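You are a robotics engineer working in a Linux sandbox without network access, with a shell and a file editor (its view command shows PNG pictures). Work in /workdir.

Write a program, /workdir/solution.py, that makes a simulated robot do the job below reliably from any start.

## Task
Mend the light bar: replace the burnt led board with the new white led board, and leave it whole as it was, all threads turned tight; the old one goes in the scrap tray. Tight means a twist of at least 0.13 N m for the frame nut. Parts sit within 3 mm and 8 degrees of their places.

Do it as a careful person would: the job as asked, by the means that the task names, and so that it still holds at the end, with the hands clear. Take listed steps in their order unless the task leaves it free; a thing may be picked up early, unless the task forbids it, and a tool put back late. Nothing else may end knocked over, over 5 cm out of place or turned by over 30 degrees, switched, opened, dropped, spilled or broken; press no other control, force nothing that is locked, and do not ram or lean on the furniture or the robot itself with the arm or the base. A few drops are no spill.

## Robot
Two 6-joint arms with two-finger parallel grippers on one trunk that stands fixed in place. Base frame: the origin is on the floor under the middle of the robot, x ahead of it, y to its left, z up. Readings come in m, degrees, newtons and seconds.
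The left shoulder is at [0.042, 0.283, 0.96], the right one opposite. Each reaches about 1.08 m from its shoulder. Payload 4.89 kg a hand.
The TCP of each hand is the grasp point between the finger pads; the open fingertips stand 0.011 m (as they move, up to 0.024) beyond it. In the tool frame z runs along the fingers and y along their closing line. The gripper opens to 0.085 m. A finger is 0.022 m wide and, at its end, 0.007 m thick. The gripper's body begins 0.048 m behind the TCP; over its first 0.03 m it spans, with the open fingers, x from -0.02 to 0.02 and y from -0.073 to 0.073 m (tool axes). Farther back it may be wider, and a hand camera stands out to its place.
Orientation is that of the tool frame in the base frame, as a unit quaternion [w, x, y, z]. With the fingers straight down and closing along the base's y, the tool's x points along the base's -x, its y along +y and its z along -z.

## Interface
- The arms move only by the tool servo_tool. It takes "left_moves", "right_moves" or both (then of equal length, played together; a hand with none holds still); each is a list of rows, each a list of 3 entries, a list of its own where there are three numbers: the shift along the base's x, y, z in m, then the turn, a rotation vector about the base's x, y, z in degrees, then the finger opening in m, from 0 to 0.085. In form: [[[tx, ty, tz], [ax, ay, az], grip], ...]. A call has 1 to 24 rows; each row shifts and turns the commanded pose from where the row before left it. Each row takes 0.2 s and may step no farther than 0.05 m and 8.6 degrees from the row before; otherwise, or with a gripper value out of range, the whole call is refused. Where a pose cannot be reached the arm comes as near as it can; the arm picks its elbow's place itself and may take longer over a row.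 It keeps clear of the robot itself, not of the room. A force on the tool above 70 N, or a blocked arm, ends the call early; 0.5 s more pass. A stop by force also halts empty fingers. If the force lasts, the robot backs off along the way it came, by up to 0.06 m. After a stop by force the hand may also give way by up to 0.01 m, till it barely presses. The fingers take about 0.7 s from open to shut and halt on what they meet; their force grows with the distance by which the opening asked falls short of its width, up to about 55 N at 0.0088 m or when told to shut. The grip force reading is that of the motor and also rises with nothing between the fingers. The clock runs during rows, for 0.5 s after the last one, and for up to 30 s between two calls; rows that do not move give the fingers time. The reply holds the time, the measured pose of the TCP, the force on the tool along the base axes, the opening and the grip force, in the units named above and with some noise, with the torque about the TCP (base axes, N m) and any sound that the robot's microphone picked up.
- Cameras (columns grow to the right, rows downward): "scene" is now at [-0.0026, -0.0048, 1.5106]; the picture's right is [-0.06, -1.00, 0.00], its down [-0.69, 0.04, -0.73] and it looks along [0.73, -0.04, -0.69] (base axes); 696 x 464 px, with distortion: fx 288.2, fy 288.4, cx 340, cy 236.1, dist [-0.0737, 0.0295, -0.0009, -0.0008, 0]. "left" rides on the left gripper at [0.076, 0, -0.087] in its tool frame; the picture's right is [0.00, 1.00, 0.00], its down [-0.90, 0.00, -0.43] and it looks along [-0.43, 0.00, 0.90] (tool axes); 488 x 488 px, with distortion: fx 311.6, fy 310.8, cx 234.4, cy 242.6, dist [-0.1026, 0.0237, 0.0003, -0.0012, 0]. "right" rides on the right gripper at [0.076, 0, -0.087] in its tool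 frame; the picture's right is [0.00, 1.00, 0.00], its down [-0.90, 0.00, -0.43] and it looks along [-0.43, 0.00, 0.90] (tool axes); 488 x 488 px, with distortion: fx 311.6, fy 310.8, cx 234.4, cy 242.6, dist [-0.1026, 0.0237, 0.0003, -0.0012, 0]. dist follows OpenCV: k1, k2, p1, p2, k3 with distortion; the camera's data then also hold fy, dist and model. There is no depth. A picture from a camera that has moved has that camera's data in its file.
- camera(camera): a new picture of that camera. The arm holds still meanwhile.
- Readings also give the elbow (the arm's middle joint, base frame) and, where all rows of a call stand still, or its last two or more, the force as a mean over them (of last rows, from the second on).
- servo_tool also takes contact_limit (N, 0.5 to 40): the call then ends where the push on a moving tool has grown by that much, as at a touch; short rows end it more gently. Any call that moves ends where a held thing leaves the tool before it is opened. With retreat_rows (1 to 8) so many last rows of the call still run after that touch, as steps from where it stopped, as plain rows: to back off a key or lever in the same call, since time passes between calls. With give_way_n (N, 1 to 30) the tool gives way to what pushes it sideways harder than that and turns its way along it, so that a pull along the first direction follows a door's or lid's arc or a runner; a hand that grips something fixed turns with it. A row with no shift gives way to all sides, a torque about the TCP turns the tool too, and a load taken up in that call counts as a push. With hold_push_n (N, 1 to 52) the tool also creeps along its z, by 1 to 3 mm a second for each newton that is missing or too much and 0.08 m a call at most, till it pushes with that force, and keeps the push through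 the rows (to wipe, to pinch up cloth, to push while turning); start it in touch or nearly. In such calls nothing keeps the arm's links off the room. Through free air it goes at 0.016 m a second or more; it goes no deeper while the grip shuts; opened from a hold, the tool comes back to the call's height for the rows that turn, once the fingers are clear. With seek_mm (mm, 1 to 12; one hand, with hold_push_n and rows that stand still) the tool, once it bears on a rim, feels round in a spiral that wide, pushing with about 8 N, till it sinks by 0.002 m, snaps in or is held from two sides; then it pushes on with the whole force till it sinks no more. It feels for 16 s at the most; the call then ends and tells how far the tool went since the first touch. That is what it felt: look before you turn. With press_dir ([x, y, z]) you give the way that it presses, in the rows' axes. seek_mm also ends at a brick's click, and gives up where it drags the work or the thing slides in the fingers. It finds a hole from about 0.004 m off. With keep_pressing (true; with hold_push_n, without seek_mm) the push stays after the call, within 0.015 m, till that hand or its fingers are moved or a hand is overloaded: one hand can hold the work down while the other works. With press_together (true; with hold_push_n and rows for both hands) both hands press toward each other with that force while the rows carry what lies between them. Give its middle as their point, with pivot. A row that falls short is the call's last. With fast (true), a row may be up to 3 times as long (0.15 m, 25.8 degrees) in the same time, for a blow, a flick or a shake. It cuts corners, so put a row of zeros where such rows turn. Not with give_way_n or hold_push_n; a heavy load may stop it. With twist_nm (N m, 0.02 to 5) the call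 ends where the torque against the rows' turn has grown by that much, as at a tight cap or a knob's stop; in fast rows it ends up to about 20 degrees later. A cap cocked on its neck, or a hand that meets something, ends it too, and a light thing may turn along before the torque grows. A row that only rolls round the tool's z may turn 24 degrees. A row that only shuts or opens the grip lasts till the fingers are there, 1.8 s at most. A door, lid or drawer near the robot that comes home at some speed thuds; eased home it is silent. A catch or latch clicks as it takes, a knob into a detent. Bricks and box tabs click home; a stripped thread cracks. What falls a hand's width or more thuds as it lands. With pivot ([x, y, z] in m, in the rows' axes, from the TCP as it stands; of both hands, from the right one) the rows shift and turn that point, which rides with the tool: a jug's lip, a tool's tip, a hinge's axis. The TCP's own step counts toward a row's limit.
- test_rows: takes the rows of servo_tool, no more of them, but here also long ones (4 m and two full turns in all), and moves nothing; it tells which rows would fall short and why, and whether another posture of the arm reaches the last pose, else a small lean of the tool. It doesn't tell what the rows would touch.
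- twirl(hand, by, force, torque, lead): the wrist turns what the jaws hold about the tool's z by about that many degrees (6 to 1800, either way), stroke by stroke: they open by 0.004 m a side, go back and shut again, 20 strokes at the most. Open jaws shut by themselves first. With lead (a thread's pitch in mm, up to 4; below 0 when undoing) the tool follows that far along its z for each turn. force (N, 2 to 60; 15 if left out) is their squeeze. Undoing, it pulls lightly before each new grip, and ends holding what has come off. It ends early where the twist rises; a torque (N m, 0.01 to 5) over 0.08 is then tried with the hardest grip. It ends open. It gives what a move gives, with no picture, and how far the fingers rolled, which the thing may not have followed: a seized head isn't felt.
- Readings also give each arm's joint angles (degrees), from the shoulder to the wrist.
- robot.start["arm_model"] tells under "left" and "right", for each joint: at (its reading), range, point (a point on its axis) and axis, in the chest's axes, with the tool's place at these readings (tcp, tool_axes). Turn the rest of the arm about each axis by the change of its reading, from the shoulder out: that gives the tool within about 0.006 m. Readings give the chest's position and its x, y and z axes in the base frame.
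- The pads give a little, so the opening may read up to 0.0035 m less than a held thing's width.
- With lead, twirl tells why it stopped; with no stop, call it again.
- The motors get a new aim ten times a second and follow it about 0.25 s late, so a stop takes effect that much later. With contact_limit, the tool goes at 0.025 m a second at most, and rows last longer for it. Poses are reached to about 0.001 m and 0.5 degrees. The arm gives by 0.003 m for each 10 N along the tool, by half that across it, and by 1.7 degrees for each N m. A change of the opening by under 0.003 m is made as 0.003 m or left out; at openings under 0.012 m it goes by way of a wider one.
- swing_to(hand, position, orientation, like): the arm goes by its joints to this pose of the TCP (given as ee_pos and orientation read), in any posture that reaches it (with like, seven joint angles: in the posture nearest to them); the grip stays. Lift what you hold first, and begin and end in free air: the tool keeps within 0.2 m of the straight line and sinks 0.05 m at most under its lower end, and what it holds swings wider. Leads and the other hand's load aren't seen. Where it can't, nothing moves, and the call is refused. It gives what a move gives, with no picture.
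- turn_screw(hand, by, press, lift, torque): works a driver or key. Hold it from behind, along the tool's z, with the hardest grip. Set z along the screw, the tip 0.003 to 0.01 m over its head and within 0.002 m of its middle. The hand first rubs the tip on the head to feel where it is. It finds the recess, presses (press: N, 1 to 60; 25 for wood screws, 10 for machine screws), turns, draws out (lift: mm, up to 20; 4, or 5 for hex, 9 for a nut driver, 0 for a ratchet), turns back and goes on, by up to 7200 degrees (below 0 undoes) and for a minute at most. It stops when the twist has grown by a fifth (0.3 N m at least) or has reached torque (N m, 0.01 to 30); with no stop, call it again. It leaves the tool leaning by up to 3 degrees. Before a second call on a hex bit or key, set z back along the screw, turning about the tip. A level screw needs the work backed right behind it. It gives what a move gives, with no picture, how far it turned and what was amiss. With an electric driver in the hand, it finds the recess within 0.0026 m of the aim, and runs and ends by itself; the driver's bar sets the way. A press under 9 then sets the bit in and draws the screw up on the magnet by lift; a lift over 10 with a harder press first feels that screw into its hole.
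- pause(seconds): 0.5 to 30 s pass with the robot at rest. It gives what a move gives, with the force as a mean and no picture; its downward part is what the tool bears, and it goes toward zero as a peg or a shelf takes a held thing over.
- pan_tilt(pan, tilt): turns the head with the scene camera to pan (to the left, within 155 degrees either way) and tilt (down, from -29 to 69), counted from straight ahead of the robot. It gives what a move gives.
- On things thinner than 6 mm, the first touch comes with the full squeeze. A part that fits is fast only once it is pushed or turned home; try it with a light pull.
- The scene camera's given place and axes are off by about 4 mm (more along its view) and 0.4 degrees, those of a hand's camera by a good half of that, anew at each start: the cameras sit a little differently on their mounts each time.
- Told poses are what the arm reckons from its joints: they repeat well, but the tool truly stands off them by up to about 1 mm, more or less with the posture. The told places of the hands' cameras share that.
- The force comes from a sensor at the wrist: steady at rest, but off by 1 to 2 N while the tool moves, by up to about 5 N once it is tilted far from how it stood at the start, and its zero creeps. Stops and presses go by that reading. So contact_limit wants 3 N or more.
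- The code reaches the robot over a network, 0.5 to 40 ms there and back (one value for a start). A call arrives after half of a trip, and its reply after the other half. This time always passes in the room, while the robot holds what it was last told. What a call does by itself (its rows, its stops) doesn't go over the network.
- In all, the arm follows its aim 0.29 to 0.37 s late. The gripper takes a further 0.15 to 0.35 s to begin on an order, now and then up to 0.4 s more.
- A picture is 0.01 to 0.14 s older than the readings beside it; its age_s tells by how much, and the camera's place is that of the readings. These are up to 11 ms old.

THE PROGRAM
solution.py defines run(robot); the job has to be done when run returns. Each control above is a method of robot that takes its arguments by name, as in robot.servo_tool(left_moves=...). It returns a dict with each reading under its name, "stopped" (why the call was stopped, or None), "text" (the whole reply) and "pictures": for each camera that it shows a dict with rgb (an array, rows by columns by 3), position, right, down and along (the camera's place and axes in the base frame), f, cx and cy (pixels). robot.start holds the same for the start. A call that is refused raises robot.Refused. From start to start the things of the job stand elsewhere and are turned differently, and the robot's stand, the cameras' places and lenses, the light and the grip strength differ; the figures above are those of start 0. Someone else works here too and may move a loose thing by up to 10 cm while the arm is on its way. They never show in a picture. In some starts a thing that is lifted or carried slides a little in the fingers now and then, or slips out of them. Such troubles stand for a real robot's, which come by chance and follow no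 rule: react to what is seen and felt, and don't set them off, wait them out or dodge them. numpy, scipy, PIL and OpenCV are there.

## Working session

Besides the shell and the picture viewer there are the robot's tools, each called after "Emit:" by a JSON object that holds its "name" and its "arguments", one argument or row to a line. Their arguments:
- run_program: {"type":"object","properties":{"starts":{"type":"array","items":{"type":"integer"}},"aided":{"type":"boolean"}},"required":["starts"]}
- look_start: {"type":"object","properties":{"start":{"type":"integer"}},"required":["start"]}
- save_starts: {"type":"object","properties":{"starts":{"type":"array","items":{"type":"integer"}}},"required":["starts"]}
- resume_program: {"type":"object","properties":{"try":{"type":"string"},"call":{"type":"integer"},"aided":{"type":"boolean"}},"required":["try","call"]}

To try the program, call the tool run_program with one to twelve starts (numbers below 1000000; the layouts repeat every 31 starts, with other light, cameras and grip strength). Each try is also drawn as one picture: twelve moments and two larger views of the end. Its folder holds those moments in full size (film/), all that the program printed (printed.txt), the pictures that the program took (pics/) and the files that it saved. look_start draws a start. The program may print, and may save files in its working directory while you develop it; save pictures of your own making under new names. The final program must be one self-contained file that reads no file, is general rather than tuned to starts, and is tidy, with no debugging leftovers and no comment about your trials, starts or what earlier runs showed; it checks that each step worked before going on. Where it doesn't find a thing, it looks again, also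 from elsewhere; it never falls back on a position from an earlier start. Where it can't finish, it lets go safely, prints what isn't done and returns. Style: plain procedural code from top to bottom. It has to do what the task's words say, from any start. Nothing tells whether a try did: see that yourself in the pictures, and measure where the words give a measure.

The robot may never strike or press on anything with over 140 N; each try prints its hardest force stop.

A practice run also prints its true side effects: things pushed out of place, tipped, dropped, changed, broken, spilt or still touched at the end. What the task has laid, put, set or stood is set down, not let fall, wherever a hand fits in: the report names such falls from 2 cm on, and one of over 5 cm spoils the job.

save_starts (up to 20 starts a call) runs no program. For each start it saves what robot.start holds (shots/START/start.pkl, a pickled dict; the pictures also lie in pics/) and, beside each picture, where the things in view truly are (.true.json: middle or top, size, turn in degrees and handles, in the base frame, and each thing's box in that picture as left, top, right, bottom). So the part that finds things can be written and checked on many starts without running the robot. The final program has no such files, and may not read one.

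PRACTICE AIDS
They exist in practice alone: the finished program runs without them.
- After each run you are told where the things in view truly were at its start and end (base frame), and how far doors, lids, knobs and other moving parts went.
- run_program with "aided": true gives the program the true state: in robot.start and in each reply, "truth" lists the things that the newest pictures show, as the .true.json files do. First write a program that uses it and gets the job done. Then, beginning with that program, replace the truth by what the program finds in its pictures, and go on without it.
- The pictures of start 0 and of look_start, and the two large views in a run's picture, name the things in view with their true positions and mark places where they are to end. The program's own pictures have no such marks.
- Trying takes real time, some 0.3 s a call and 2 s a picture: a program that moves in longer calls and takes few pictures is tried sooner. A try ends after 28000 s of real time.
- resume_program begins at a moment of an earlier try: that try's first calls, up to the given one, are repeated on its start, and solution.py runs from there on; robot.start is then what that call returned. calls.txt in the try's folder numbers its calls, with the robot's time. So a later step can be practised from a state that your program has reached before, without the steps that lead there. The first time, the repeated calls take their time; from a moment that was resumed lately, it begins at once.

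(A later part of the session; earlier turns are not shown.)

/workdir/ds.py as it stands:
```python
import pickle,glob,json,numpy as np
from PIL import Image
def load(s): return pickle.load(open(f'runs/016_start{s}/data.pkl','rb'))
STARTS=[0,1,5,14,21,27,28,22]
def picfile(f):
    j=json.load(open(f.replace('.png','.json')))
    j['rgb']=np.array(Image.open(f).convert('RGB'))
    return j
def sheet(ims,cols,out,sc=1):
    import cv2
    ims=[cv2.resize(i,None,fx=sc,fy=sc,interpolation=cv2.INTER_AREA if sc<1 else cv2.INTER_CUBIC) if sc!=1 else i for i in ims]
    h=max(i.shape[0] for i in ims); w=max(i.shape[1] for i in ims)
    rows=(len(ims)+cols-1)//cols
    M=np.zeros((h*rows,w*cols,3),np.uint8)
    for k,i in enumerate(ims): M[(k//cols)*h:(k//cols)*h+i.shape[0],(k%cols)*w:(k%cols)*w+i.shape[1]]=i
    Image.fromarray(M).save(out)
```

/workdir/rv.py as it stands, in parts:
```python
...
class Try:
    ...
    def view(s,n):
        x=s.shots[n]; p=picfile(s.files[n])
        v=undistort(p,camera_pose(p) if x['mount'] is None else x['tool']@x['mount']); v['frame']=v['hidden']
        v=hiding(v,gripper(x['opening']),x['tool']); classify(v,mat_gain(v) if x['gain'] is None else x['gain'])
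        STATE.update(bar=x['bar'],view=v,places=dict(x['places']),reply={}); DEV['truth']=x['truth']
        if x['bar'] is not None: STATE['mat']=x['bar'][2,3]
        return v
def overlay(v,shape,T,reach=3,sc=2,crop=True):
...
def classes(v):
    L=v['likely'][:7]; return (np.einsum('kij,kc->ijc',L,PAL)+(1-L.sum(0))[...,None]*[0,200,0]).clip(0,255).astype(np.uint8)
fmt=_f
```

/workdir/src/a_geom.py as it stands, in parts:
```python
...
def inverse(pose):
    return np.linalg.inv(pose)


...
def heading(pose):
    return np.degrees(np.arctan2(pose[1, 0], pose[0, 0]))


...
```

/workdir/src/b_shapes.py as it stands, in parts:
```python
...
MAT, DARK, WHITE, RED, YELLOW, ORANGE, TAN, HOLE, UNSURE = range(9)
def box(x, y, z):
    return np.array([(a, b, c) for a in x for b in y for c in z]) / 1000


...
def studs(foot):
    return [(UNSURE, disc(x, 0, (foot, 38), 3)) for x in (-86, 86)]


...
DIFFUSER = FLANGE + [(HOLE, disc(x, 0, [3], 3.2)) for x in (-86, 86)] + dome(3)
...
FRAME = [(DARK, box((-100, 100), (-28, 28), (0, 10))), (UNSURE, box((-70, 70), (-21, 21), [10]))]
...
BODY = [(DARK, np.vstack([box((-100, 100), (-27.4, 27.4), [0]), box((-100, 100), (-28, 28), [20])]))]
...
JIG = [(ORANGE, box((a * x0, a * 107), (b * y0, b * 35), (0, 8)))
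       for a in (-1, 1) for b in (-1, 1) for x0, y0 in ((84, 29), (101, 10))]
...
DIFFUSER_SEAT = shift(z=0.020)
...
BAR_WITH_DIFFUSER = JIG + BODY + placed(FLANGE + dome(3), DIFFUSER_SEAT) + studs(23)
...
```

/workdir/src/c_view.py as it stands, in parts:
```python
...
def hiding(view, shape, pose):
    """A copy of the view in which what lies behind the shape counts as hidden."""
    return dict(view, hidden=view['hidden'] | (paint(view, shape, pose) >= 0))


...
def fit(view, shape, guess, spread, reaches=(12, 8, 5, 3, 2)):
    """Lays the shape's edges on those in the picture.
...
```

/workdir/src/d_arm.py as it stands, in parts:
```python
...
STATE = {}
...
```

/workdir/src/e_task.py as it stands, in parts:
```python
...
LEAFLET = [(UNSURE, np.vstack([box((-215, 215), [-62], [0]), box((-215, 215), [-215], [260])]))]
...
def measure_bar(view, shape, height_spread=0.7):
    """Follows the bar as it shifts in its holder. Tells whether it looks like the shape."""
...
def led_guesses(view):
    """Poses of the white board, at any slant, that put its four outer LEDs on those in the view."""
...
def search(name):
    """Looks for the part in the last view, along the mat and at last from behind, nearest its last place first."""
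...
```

```bash
cd /workdir && cat pv.py; cat > t19.py <<'E'
from rv import *
ims=[]
for run,ns in (('runs/027_start39',(304,313,316,356)),('runs/027_start59',(314,326))):
    S=Try(run)
    for n in ns:
        v=S.view(n); x=S.shots[n]
        if x['held']:
            T=x['tool']@inverse(x['grip']); ims.append(overlay(v,FRAME,T,crop=False,sc=1))
        else:
            measure_bar(v,BAR_WITH_DIFFUSER); ims.append(overlay(v,BAR_WITH_DIFFUSER,STATE['bar'],crop=False,sc=1))
sheet(ims,3,'o.png',1)
E
python3 t19.py
```

```text
"""pv.py TRY n n n ... : sheet of the logged views -> o.png"""
import sys
from rv import *
S=Try('runs/'+sys.argv[1]); ims=[]
for n in map(int,sys.argv[2:]):
    p=picfile(S.files[n]); im=(255*(p['rgb']/255)**.75).astype(np.uint8).copy()
    cv2.putText(im,str(n),(5,20),0,.7,(255,255,0),2); ims.append(im)
sheet(ims,min(3,len(ims)),'o.png',1)
measure bar 0.77 0.92 [0.8702 -0.0114 0.7593 h90.0 t0.0] err [-0.82 -1.39 -0.74] dyaw -0.0 tilt 0
measure bar 0.82 0.94 [0.8202 0.1366 0.7590 h89.8 t0.1] err [0.20 -2.38 -1.01] dyaw -0.2 tilt 0
```

View /workdir/o.png

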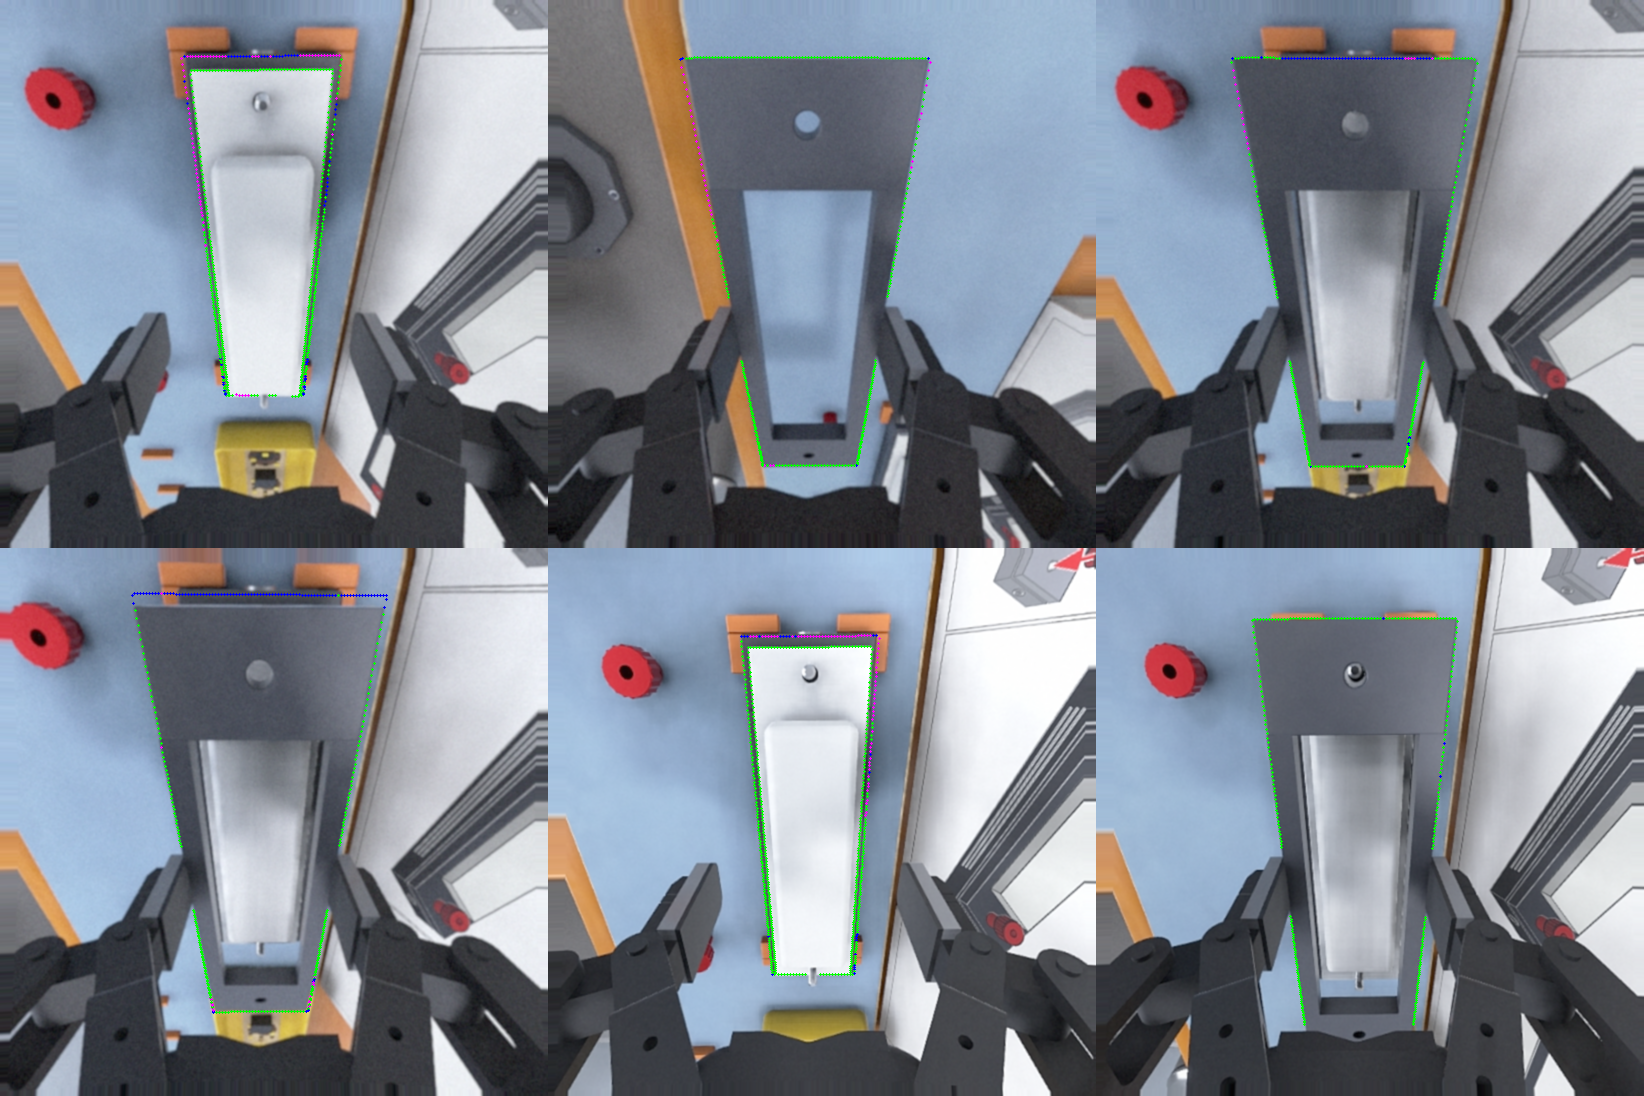

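```bash
cd /workdir && cat > t20.py <<'E'
from rv import *
import rv
def dev(*a): pass
rv.dev=dev
COVER=[(UNSURE, box((-97.5,97.5),(-26.2,26.2),(20,23))),(UNSURE, box((-69,69),(-20,20),(20,43)))]
HOUS=JIG+BODY+COVER+studs(23)
R=[]
for d in sorted(glob.glob('runs/02[367]_start*')):
    L=open(d+'/log.txt').read()
    if '===== put_on frame' not in L: continue
    pre,L=L.split('===== put_on frame'); L=L.split('=====')[0]
    n=int(re.search(r'#(\d+) \S+ measure bar',L).group(1)); low=re.search(r'lowered (\S+)',L)
    S=Try(d); v=S.view(n); x=S.shots[n]
    g=STATE['bar']
    a,sa=fit(v,BAR_WITH_DIFFUSER,g,(1.5,1.5,.7,.1,.1,.75),(6,4,3,2))
    h,sh=fit(v,HOUS,g,(1.5,1.5,.7,.1,.1,.75),(6,4,3,2))
    f,sf=fit(v,DIFFUSER,h@DIFFUSER_SEAT,(1.5,1.5,.2,.1,.1,.75),(6,4,3,2)); f=f@inverse(DIFFUSER_SEAT)
    T={t['name']:np.array(t['centre']) for t in x['truth'] if 'centre' in t}
    hs=T.get('light bar housing'); df=T.get('opal diffuser')
    e=lambda p,c:((p[:3,3]-[c[0],c[1],.76])*1000) if c is not None else np.full(3,np.nan)
    R.append(np.r_[e(a,hs),e(h,hs),e(f,df)])
    print(d[5:].ljust(13),x['hand'][0],f'{sa:.2f} {sh:.2f} {sf:.2f}','all',e(a,hs).round(1),'hous',e(h,hs).round(1),'dif',e(f,df).round(1),'dif-hous',((f-h)[:2,3]*1000).round(1),round(heading(f)-heading(h),2),low and low.group(1))
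print(np.nanmean(R,0),np.nanstd(R,0))
E
python3 t20.py
```

```text
023_start66   l 0.79 0.88 0.96 all [-0.8 -0.8 -0.2] hous [-0.3 -0.2 -0.8] dif [ 0.2 -0.8 -0.7] dif-hous [-0.6 -0.6] -0.01 0.13
023_start69   l 0.81 0.88 0.96 all [-0.4 -0.2  0.2] hous [ 0.   0.5 -0.1] dif [ 0.5  0.8 -0. ] dif-hous [-0.5 -0.6] 0.13 0.54
023_start71   l 0.81 0.85 0.96 all [-0.8 -0.3 -0.5] hous [-0.2  0.8 -1.1] dif [-0.8 -0.4 -0.9] dif-hous [-0.6 -1.2] -0.21 0.50
023_start72   l 0.86 0.86 0.97 all [-0.  -0.2 -0.6] hous [ 0.2 -0.6 -1.1] dif [-0.1 -0.2 -1. ] dif-hous [-0.3  0.4] -0.37 0.78
023_start73   l 0.92 0.86 0.97 all [ 1.2  0.9 -0.7] hous [ 0.9  0.7 -0.7] dif [ 0.3 -0.1 -0.7] dif-hous [0.5 0.3] 0.02 1.17
023_start78   l 0.87 0.82 0.97 all [-0.4 -0.  -0.8] hous [ 0.  -0.  -1.1] dif [-0.5 -0.1 -1. ] dif-hous [-0.6 -0. ] -0.19 0.64
023_start79   l 0.79 0.84 0.96 all [-0.8 -0.8 -0.9] hous [-0.3 -0.2 -1.4] dif [-0.8  0.1 -1.3] dif-hous [-0.5 -0.7] 0.05 0.12
023_start81   l 0.86 0.78 0.96 all [-0.8 -0.3 -0.2] hous [-0.5  0.6 -0.9] dif [ 0.2 -0.4 -0.8] dif-hous [-0.4 -1. ] -0.21 -0.28
023_start83   l 0.84 0.81 0.96 all [-0.7  0.3  0.3] hous [-0.3  0.5 -0.3] dif [ 0.2  0.3 -0.2] dif-hous [-0.5 -0.2] -0.12 0.32
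023_start87   l 0.86 0.88 0.93 all [-1.2  0.3 -1.2] hous [-0.9  0.  -1.4] dif [-0.2  0.3 -1.4] dif-hous [-0.4  0.2] 0.24 0.81
023_start88   l 0.74 0.85 0.95 all [-0.4 -0.7 -0.6] hous [ 0.2  0.1 -1.1] dif [-0.5  0.3 -1. ] dif-hous [-0.7 -0.8] -0.13 0.67
026_start12   l 0.73 0.80 0.96 all [-0.9 -1.  -0.6] hous [-0.3 -0.4 -1.1] dif [-0.9  0.  -1. ] dif-hous [-0.6 -0.6] 0.17 -0.07
026_start13   l 0.87 0.83 0.97 all [-0.4 -0.6 -0.1] hous [-0.1 -0.3 -0.7] dif [-0.5 -0.7 -0.6] dif-hous [-0.4 -0.4] -0.37 0.35
026_start18   l 0.77 0.81 0.96 all [-0.8  0.7  0.1] hous [-0.3  1.8 -0.7] dif [ 0.1  0.7 -0.7] dif-hous [-0.6 -1.1] 0.04 0.05
026_start20   l 0.79 0.88 0.98 all [-0.1 -1.3  0. ] hous [ 0.1 -0.6 -0.4] dif [-0.1 -0.4 -0.3] dif-hous [-0.2 -0.8] 0.47 0.24
026_start22   l 0.82 0.83 0.96 all [-1.4 -0.1 -0.6] hous [-0.9  0.1 -1.2] dif [-0.4 -0.1 -1.1] dif-hous [-0.5 -0.2] 0.02 0.26
026_start23   l 0.92 0.92 0.88 all [-0.7 -1.  -0.3] hous [-0.4 -0.9 -0.8] dif [ 0.3 -1.1 -0.8] dif-hous [-0.3 -0.2] 0.09 0.69
026_start24   l 0.87 0.88 0.97 all [ 0.3 -1.3  0.5] hous [ 0.1 -0.5 -0.2] dif [ 0.3 -0.4 -0.1] dif-hous [ 0.1 -0.8] -0.33 0.08
026_start27   l 0.89 0.90 0.96 all [ 0.1  0.5 -0.6] hous [ 0.2  1.  -0.8] dif [ 0.1  0.4 -0.8] dif-hous [-0.1 -0.6] -0.32 0.26
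026_start29   l 0.75 0.71 0.97 all [-0.3  0.2 -0.8] hous [ 0.2 -0.  -1.2] dif [ 0.6 -0.8 -1.1] dif-hous [-0.6  0.2] -0.13 0.26
026_start30   l 0.84 0.76 0.97 all [-0.9  0.1 -0.4] hous [-0.4  0.3 -0.9] dif [ 0.   0.  -0.8] dif-hous [-0.6 -0.3] -0.26 0.52
026_start5    l 0.86 0.84 0.96 all [-0.7 -1.4 -0.5] hous [-0.2 -1.1 -1. ] dif [-0.8 -0.5 -1. ] dif-hous [-0.6 -0.4] -0.2 0.54
026_start6    l 0.91 0.88 0.97 all [-0.2 -0.  -0.1] hous [ 0.1  0.9 -0.6] dif [-0.2 -0.1 -0.5] dif-hous [-0.4 -1. ] -0.15 0.16
027_start104  l 0.87 0.93 0.95 all [-0.1 -0.7  0. ] hous [ 0.   0.1 -0.6] dif [-0.2  0.2 -0.5] dif-hous [-0.2 -0.9] -0.03 0.20
027_start108  l 0.82 0.82 0.96 all [-0.  -1.3 -0.3] hous [ 0.1 -0.5 -1.1] dif [ 0.  -0.4 -1. ] dif-hous [-0.1 -0.9] 0.21 0.28
027_start31   l 0.85 0.84 0.96 all [-0.1 -0.9 -0.1] hous [ 0.3 -0.5 -0.7] dif [-0.1 -0.9 -0.6] dif-hous [-0.5 -0.4] 0.01 0.32
027_start32   l 0.82 0.81 0.96 all [-1.2 -1.4 -1. ] hous [-1.  -0.4 -1.6] dif [-1.3 -0.4 -1.4] dif-hous [-0.3 -1.1] -0.37 0.48
027_start33   l 0.81 0.88 0.95 all [-0.4 -1.3 -0.5] hous [-0.   0.1 -1.1] dif [-0.4 -0.4 -1. ] dif-hous [-0.4 -1.5] 0.15 0.26
027_start34   l 0.66 0.78 0.97 all [-1.6  0.1 -1.1] hous [-0.7 -0.1 -1.3] dif [-0.6  0.1 -1.2] dif-hous [-0.9  0.2] 0.02 0.90
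027_start39   l 0.77 0.80 0.95 all [-0.8 -1.4 -0.7] hous [-0.6 -0.7 -1.5] dif [ 0.2 -0.5 -1.4] dif-hous [-0.2 -0.8] 0.28 14.69
027_start44   l 0.89 0.80 0.97 all [ 0.2  1.1 -0.9] hous [ 0.2  0.2 -1.2] dif [ 0.2  0.  -1.1] dif-hous [0.  0.8] 0.03 1.47
027_start45   l 0.93 0.92 0.96 all [-0.1  0.6 -0.3] hous [ 0.1  0.7 -0.9] dif [-0.1 -0.5 -0.8] dif-hous [-0.2 -0.2] -0.01 None
027_start56   l 0.91 0.89 0.96 all [-0.7 -0.5 -1.6] hous [-0.4  0.4 -1.8] dif [-0.9  0.4 -1.7] dif-hous [-0.5 -0.9] 0.12 1.04
027_start59   l 0.82 0.92 0.89 all [ 0.2 -2.4 -1. ] hous [-0.2 -1.5 -1.9] dif [-0.7 -1.4 -1.8] dif-hous [ 0.4 -0.9] 0.02 6.52
[-0.46 -0.45 -0.48 -0.15  0.01 -0.98 -0.21 -0.2  -0.89] [0.54 0.79 0.45 0.38 0.65 0.42 0.45 0.49 0.42]
```

```bash
cd /workdir && python3 pv.py 027_start45 320 326 329 332 && cp o.png o1.png && cat exp_drop.py && python3 pv.py 027_start74 46 50
```

```text
def drop_test(name):
    rng = np.random.default_rng(int(abs(STATE['robot'].start['left_ee_pos'][0]) * 1e4))
    for k in range(4):
        hand = reach_for(name, seat(name))
        if not lift(hand, name): continue
        place = STATE['bar'] @ shift(rng.uniform(0.03, 0.12), [0.07, 0.048, 0.04][k]) if k < 3 else seat(name) @ shift(rng.uniform(-.004, .012), rng.uniform(0.004, .012))
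        bring(hand, facing(hand, place))
        a = ARMS[hand]['aim']
        move(hand, shift(*a[:3, 3]) @ turn(*rng.normal(0, 6, 2)) @ shift(*-a[:3, 3]) @ a)
        servo(hand, [ARMS[hand]['aim'].copy()] * 2, [0.026, 0.014])
        dev('NOTE dropped', k)
        release(hand)
        lay_aside(name)
        dev('NOTE recovered', k, dev_truth(name, STATE['places'][name]))
STEPS[:] = [(unscrew, 'left nut'), (drop_test, 'left nut')]
```

View /workdir/o1.png

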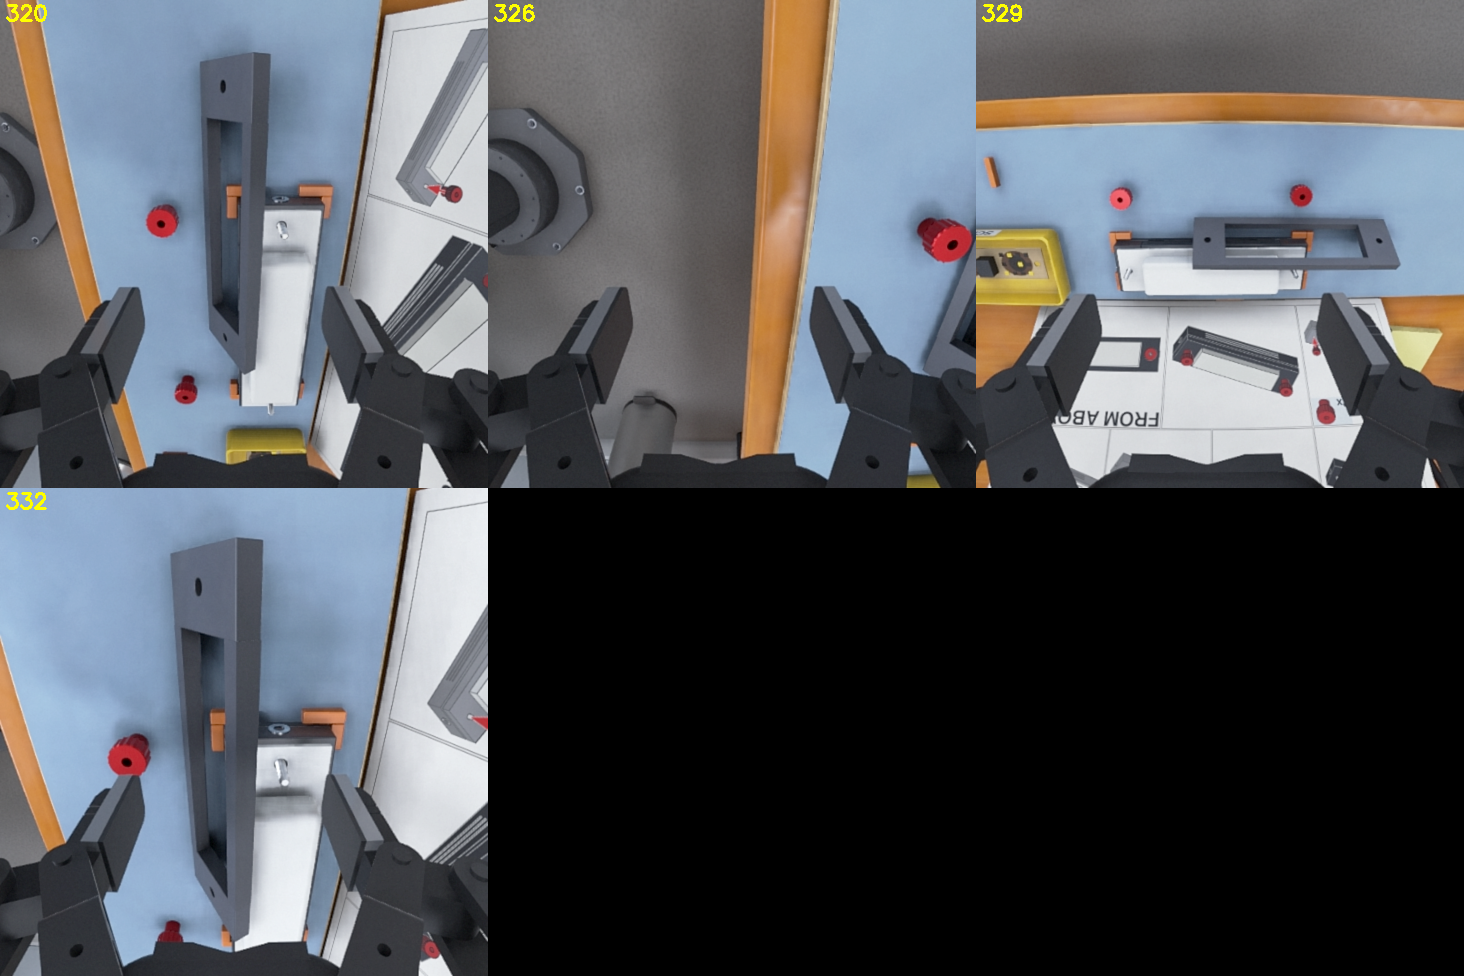

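View /workdir/o.png

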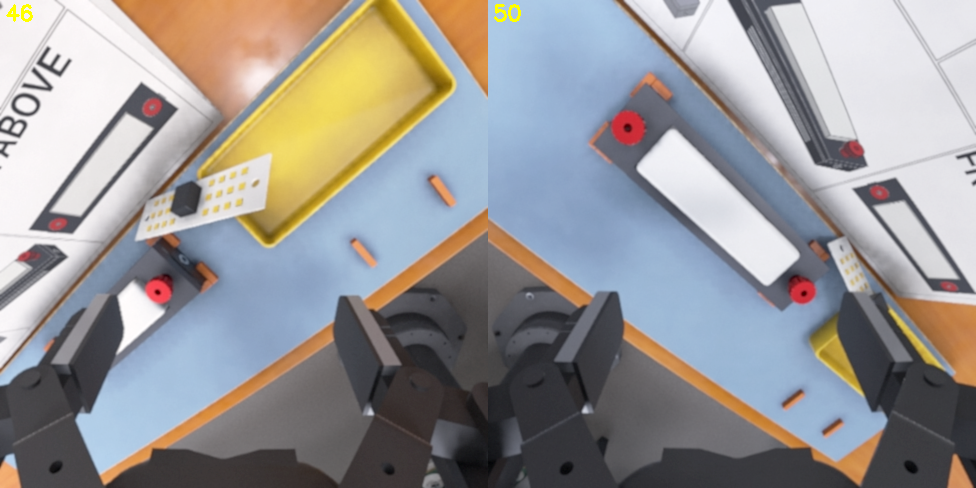

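```bash
cd /workdir && cat > t21.py <<'E'
from rv import *
ims=[]
for run in ('runs/027_start74','runs/026_start12'):
    S=Try(run); v=S.view(46)
    v=hiding(v,LEAFLET,STATE['bar'])
    patches, count = ndimage.label((v['likely'][YELLOW] > 0.4) & ~v['hidden'])
    print(count,[fmt(g) for g in led_guesses(v)])
    im=classes(v); im[v['hidden']]//=2
    ims+=[cv2.resize(im[150:300,140:330],None,fx=4,fy=4,interpolation=0),cv2.resize(v['rgb'][150:300,140:330].astype(np.uint8),None,fx=4,fy=4,interpolation=0)]
sheet(ims,2,'o.png',1)
E
python3 t21.py
```

```text
20 []
33 ['[0.8967 -0.0621 0.7973 h68.6 t55.8]', '[0.8962 -0.0725 0.8050 h48.6 t62.5]']
```

View /workdir/o.png

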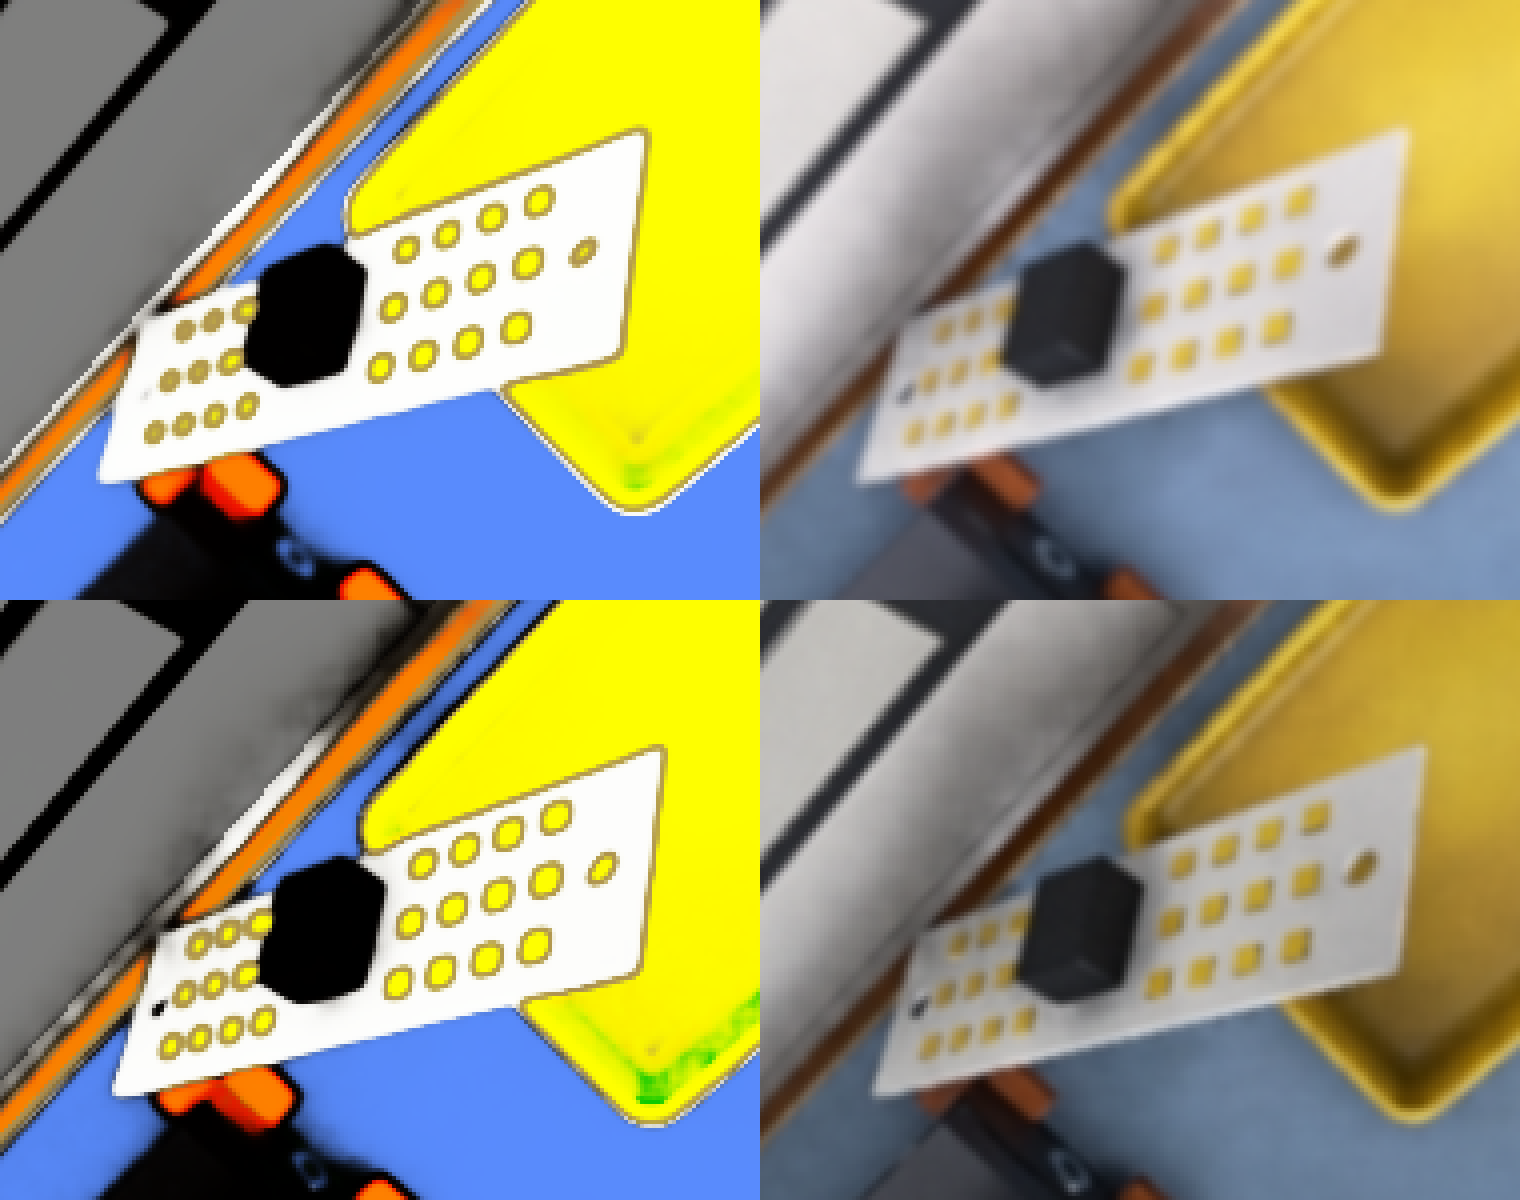

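```bash
cd /workdir && cat build.sh && wc -l src/*.py && cat src/a_geom.py src/b_shapes.py
```

```text
#!/bin/bash
# build.sh [final]: concatenates src/ into solution.py
cd /workdir
if [ "$1" = final ]; then cat src/[a-y]_*.py | grep -v '#D$' > solution.py; else cat src/[a-z]_*.py > solution.py; fi
python3 -m py_compile solution.py && wc -l solution.py
   51 src/a_geom.py
   99 src/b_shapes.py
  214 src/c_view.py
  201 src/d_arm.py
  727 src/e_task.py
   45 src/z_dev.py
 1337 total
import cv2
import numpy as np
from scipy import ndimage
from scipy.spatial.transform import Rotation

# ---------------------------------------------------------------- poses (4 x 4 matrices)

def shift(x=0.0, y=0.0, z=0.0):
    pose = np.eye(4)
    pose[:3, 3] = x, y, z
    return pose


def turn(x=0.0, y=0.0, z=0.0):
    """The pose that turns by a rotation vector given in degrees."""
    pose = np.eye(4)
    pose[:3, :3] = Rotation.from_rotvec([x, y, z], degrees=True).as_matrix()
    return pose


def inverse(pose):
    return np.linalg.inv(pose)


def carry(pose, points):
    return np.asarray(points) @ pose[:3, :3].T + pose[:3, 3]


def turn_between(a, b):
    """The rotation vector in degrees, in base axes, that turns pose a into pose b."""
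    return Rotation.from_matrix(b[:3, :3] @ a[:3, :3].T).as_rotvec(degrees=True)


def heading(pose):
    return np.degrees(np.arctan2(pose[1, 0], pose[0, 0]))


def tilt(pose):
    return np.degrees(np.arccos(np.clip(pose[2, 2], -1, 1)))


def gap(a, b):
    return np.linalg.norm(a[:3, 3] - b[:3, 3])


def tip_length(opening):
    """How far the fingertips stand beyond the TCP."""
    return np.interp(opening, [0.02, 0.03, 0.04, 0.056, 0.07, 0.085],
                     [0.0244, 0.0239, 0.0228, 0.0200, 0.0165, 0.011])


# ---------------------------------------------------------------- shapes of the parts
# A shape is a list of convex pieces (material, corner points), in the order in which they cover
# each other. Its origin is the middle of its underside and its x runs along its length.

MAT, DARK, WHITE, RED, YELLOW, ORANGE, TAN, HOLE, UNSURE = range(9)


def box(x, y, z):
    return np.array([(a, b, c) for a in x for b in y for c in z]) / 1000


def disc(x, y, z, radius):
    angles = np.linspace(0, 2 * np.pi, 24, endpoint=False)
    return np.array([(x + radius * np.cos(a), y + radius * np.sin(a), c) for a in angles for c in z]) / 1000


def rounded(length, width, z, radius):
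    return np.vstack([disc(a * (length / 2 - radius), b * (width / 2 - radius), z, radius)
                      for a in (-1, 1) for b in (-1, 1)])


def ring(material, outer, inner, z):
    """A rectangular ring, given by the half sizes of its outside and of its opening."""
    (ox, oy), (ix, iy) = outer, inner
    return ([(material, box((-ox, ox), (s * iy, s * oy), z)) for s in (-1, 1)]
            + [(material, box((s * ix, s * ox), (-oy, oy), z)) for s in (-1, 1)])


def dome(foot):
    layers = [rounded(126 + 10 * np.cos(a), 28.3 + 10 * np.cos(a), [18.4 + 5 * np.sin(a)], 4.5 * np.cos(a))
              for a in np.radians([0, 22, 45, 68, 90])]
    return [(WHITE, np.vstack(layers + [rounded(136, 38.3, [foot], 4.5)]))]


def placed(shape, pose):
    return [(material, carry(pose, points)) for material, points in shape]


def studs(foot):
    return [(UNSURE, disc(x, 0, (foot, 38), 3)) for x in (-86, 86)]


LEDS = [box((s * x - 2.5, s * x + 2.5), (y - 2.5, y + 2.5), (2, 2.6))
        for s in (-1, 1) for x in (18, 28, 38, 48) for y in (-12, 0, 12)]
PLATE = box((-67, 67), (-20, 20), (0, 2))
BLOCK = [(DARK, box((-9, 9), (-11, 11), (2, 13)))]
PIN_HOLES = [(UNSURE, disc(x, 0, [2], 3.3)) for x in (-58, 58)]
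NEW_BOARD = [(WHITE, PLATE)] + [(YELLOW, led) for led in LEDS] + PIN_HOLES + BLOCK
OLD_BOARD = ([(TAN, PLATE)] + [(UNSURE, box((s * 12, s * 53), (-17, 17), [2])) for s in (-1, 1)]
             + PIN_HOLES + BLOCK)
FLANGE = [(WHITE, box((-96, 96), (-25, 25), (0, 3)))]
DIFFUSER = FLANGE + [(HOLE, disc(x, 0, [3], 3.2)) for x in (-86, 86)] + dome(3)
FRAME_RING = ring(DARK, (100, 28), (69, 20), (0, 10))
FRAME = [(DARK, box((-100, 100), (-28, 28), (0, 10))), (UNSURE, box((-70, 70), (-21, 21), [10]))]
NUT = [(RED, disc(0, 0, (0, 12), 5.9)), (RED, disc(0, 0, (12, 21), 10.2))]
TRAY = [(YELLOW, np.vstack([rounded(176, 81, [0], 6), rounded(180, 85, (3, 26), 8)]))]
BODY = [(DARK, np.vstack([box((-100, 100), (-27.4, 27.4), [0]), box((-100, 100), (-28, 28), [20])]))]
RIM = ring(DARK, (100, 28), (71, 23.5), [20])
JIG = [(ORANGE, box((a * x0, a * 107), (b * y0, b * 35), (0, 8)))
       for a in (-1, 1) for b in (-1, 1) for x0, y0 in ((84, 29), (101, 10))]

BOARD_SEAT = shift(z=0.006)
DIFFUSER_SEAT = shift(z=0.020)
FRAME_SEAT = shift(z=0.023)
NUT_SEATS = [shift(x, 0, 0.033) for x in (0.086, -0.086)]

EMPTY_BAR = JIG + BODY + studs(20)
BAR_WITH_OLD = JIG + BODY + placed(OLD_BOARD, BOARD_SEAT) + RIM + studs(20)
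BAR_WITH_NEW = JIG + BODY + placed(NEW_BOARD, BOARD_SEAT) + RIM + studs(20)
BAR_WITH_DIFFUSER = JIG + BODY + placed(FLANGE + dome(3), DIFFUSER_SEAT) + studs(23)
BAR_WITH_FRAME = JIG + BODY + placed(FRAME_RING, FRAME_SEAT) + placed(dome(13), DIFFUSER_SEAT) + studs(33)
WHOLE_BAR = BAR_WITH_FRAME + placed(NUT, NUT_SEATS[0]) + placed(NUT, NUT_SEATS[1])


def pads(opening):
    """The rubber pads on their metal plates, in the tool frame."""
    y, tip = 500 * opening, 1000 * tip_length(opening)
    face = [(s * (6 + 5 * np.cos(a)), tip - 5 + 5 * np.sin(a)) for s in (-1, 1) for a in np.radians([0, 30, 60, 90])]
    face += [(-11, tip - 37.5), (11, tip - 37.5)]
    return [piece for s in (-1, 1) for piece in (
        (UNSURE, box((-8, 8), (s * (y + 6), s * (y + 17)), (tip - 60, tip - 7))),
        (UNSURE, box((-11, 11), (s * (y + 3), s * (y + 8)), (tip - 37.5, tip))),
        (DARK, np.array([(x, s * (y + t), z) for x, z in face for t in (0, 1.3)]) / 1000))]


def gripper(opening):
    """Pieces that cover the gripper with a small margin, in the tool frame."""
    y, tip = 500 * opening, 1000 * tip_length(opening)
    pieces = [box((-30, 11), (-45, 45), (-80, -48))]
    for s in (-1, 1):
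        knuckle = box((-13, 13), (s * (y + 3), s * (y + 19)), (tip - 52, tip - 39))
        elbow = box((-8, 8), (s * (y + 20), s * (y + 38)), (tip - 52, tip - 40))
        pieces += [box((-11.5, 11.5), (s * (y - 0.5), s * (y + 8.5)), (tip - 39, tip)),
                   box((-8, 8), (s * y, s * (y + 15)), (tip - 45, tip - 8)),
                   np.vstack([knuckle, box((-18, 18), (s * 10, s * 40), (-70, -58))]),
                   np.vstack([elbow, box((-12, 12), (s * 30, s * 90), (-80, -62))])]
    return [(UNSURE, piece) for piece in pieces]
```

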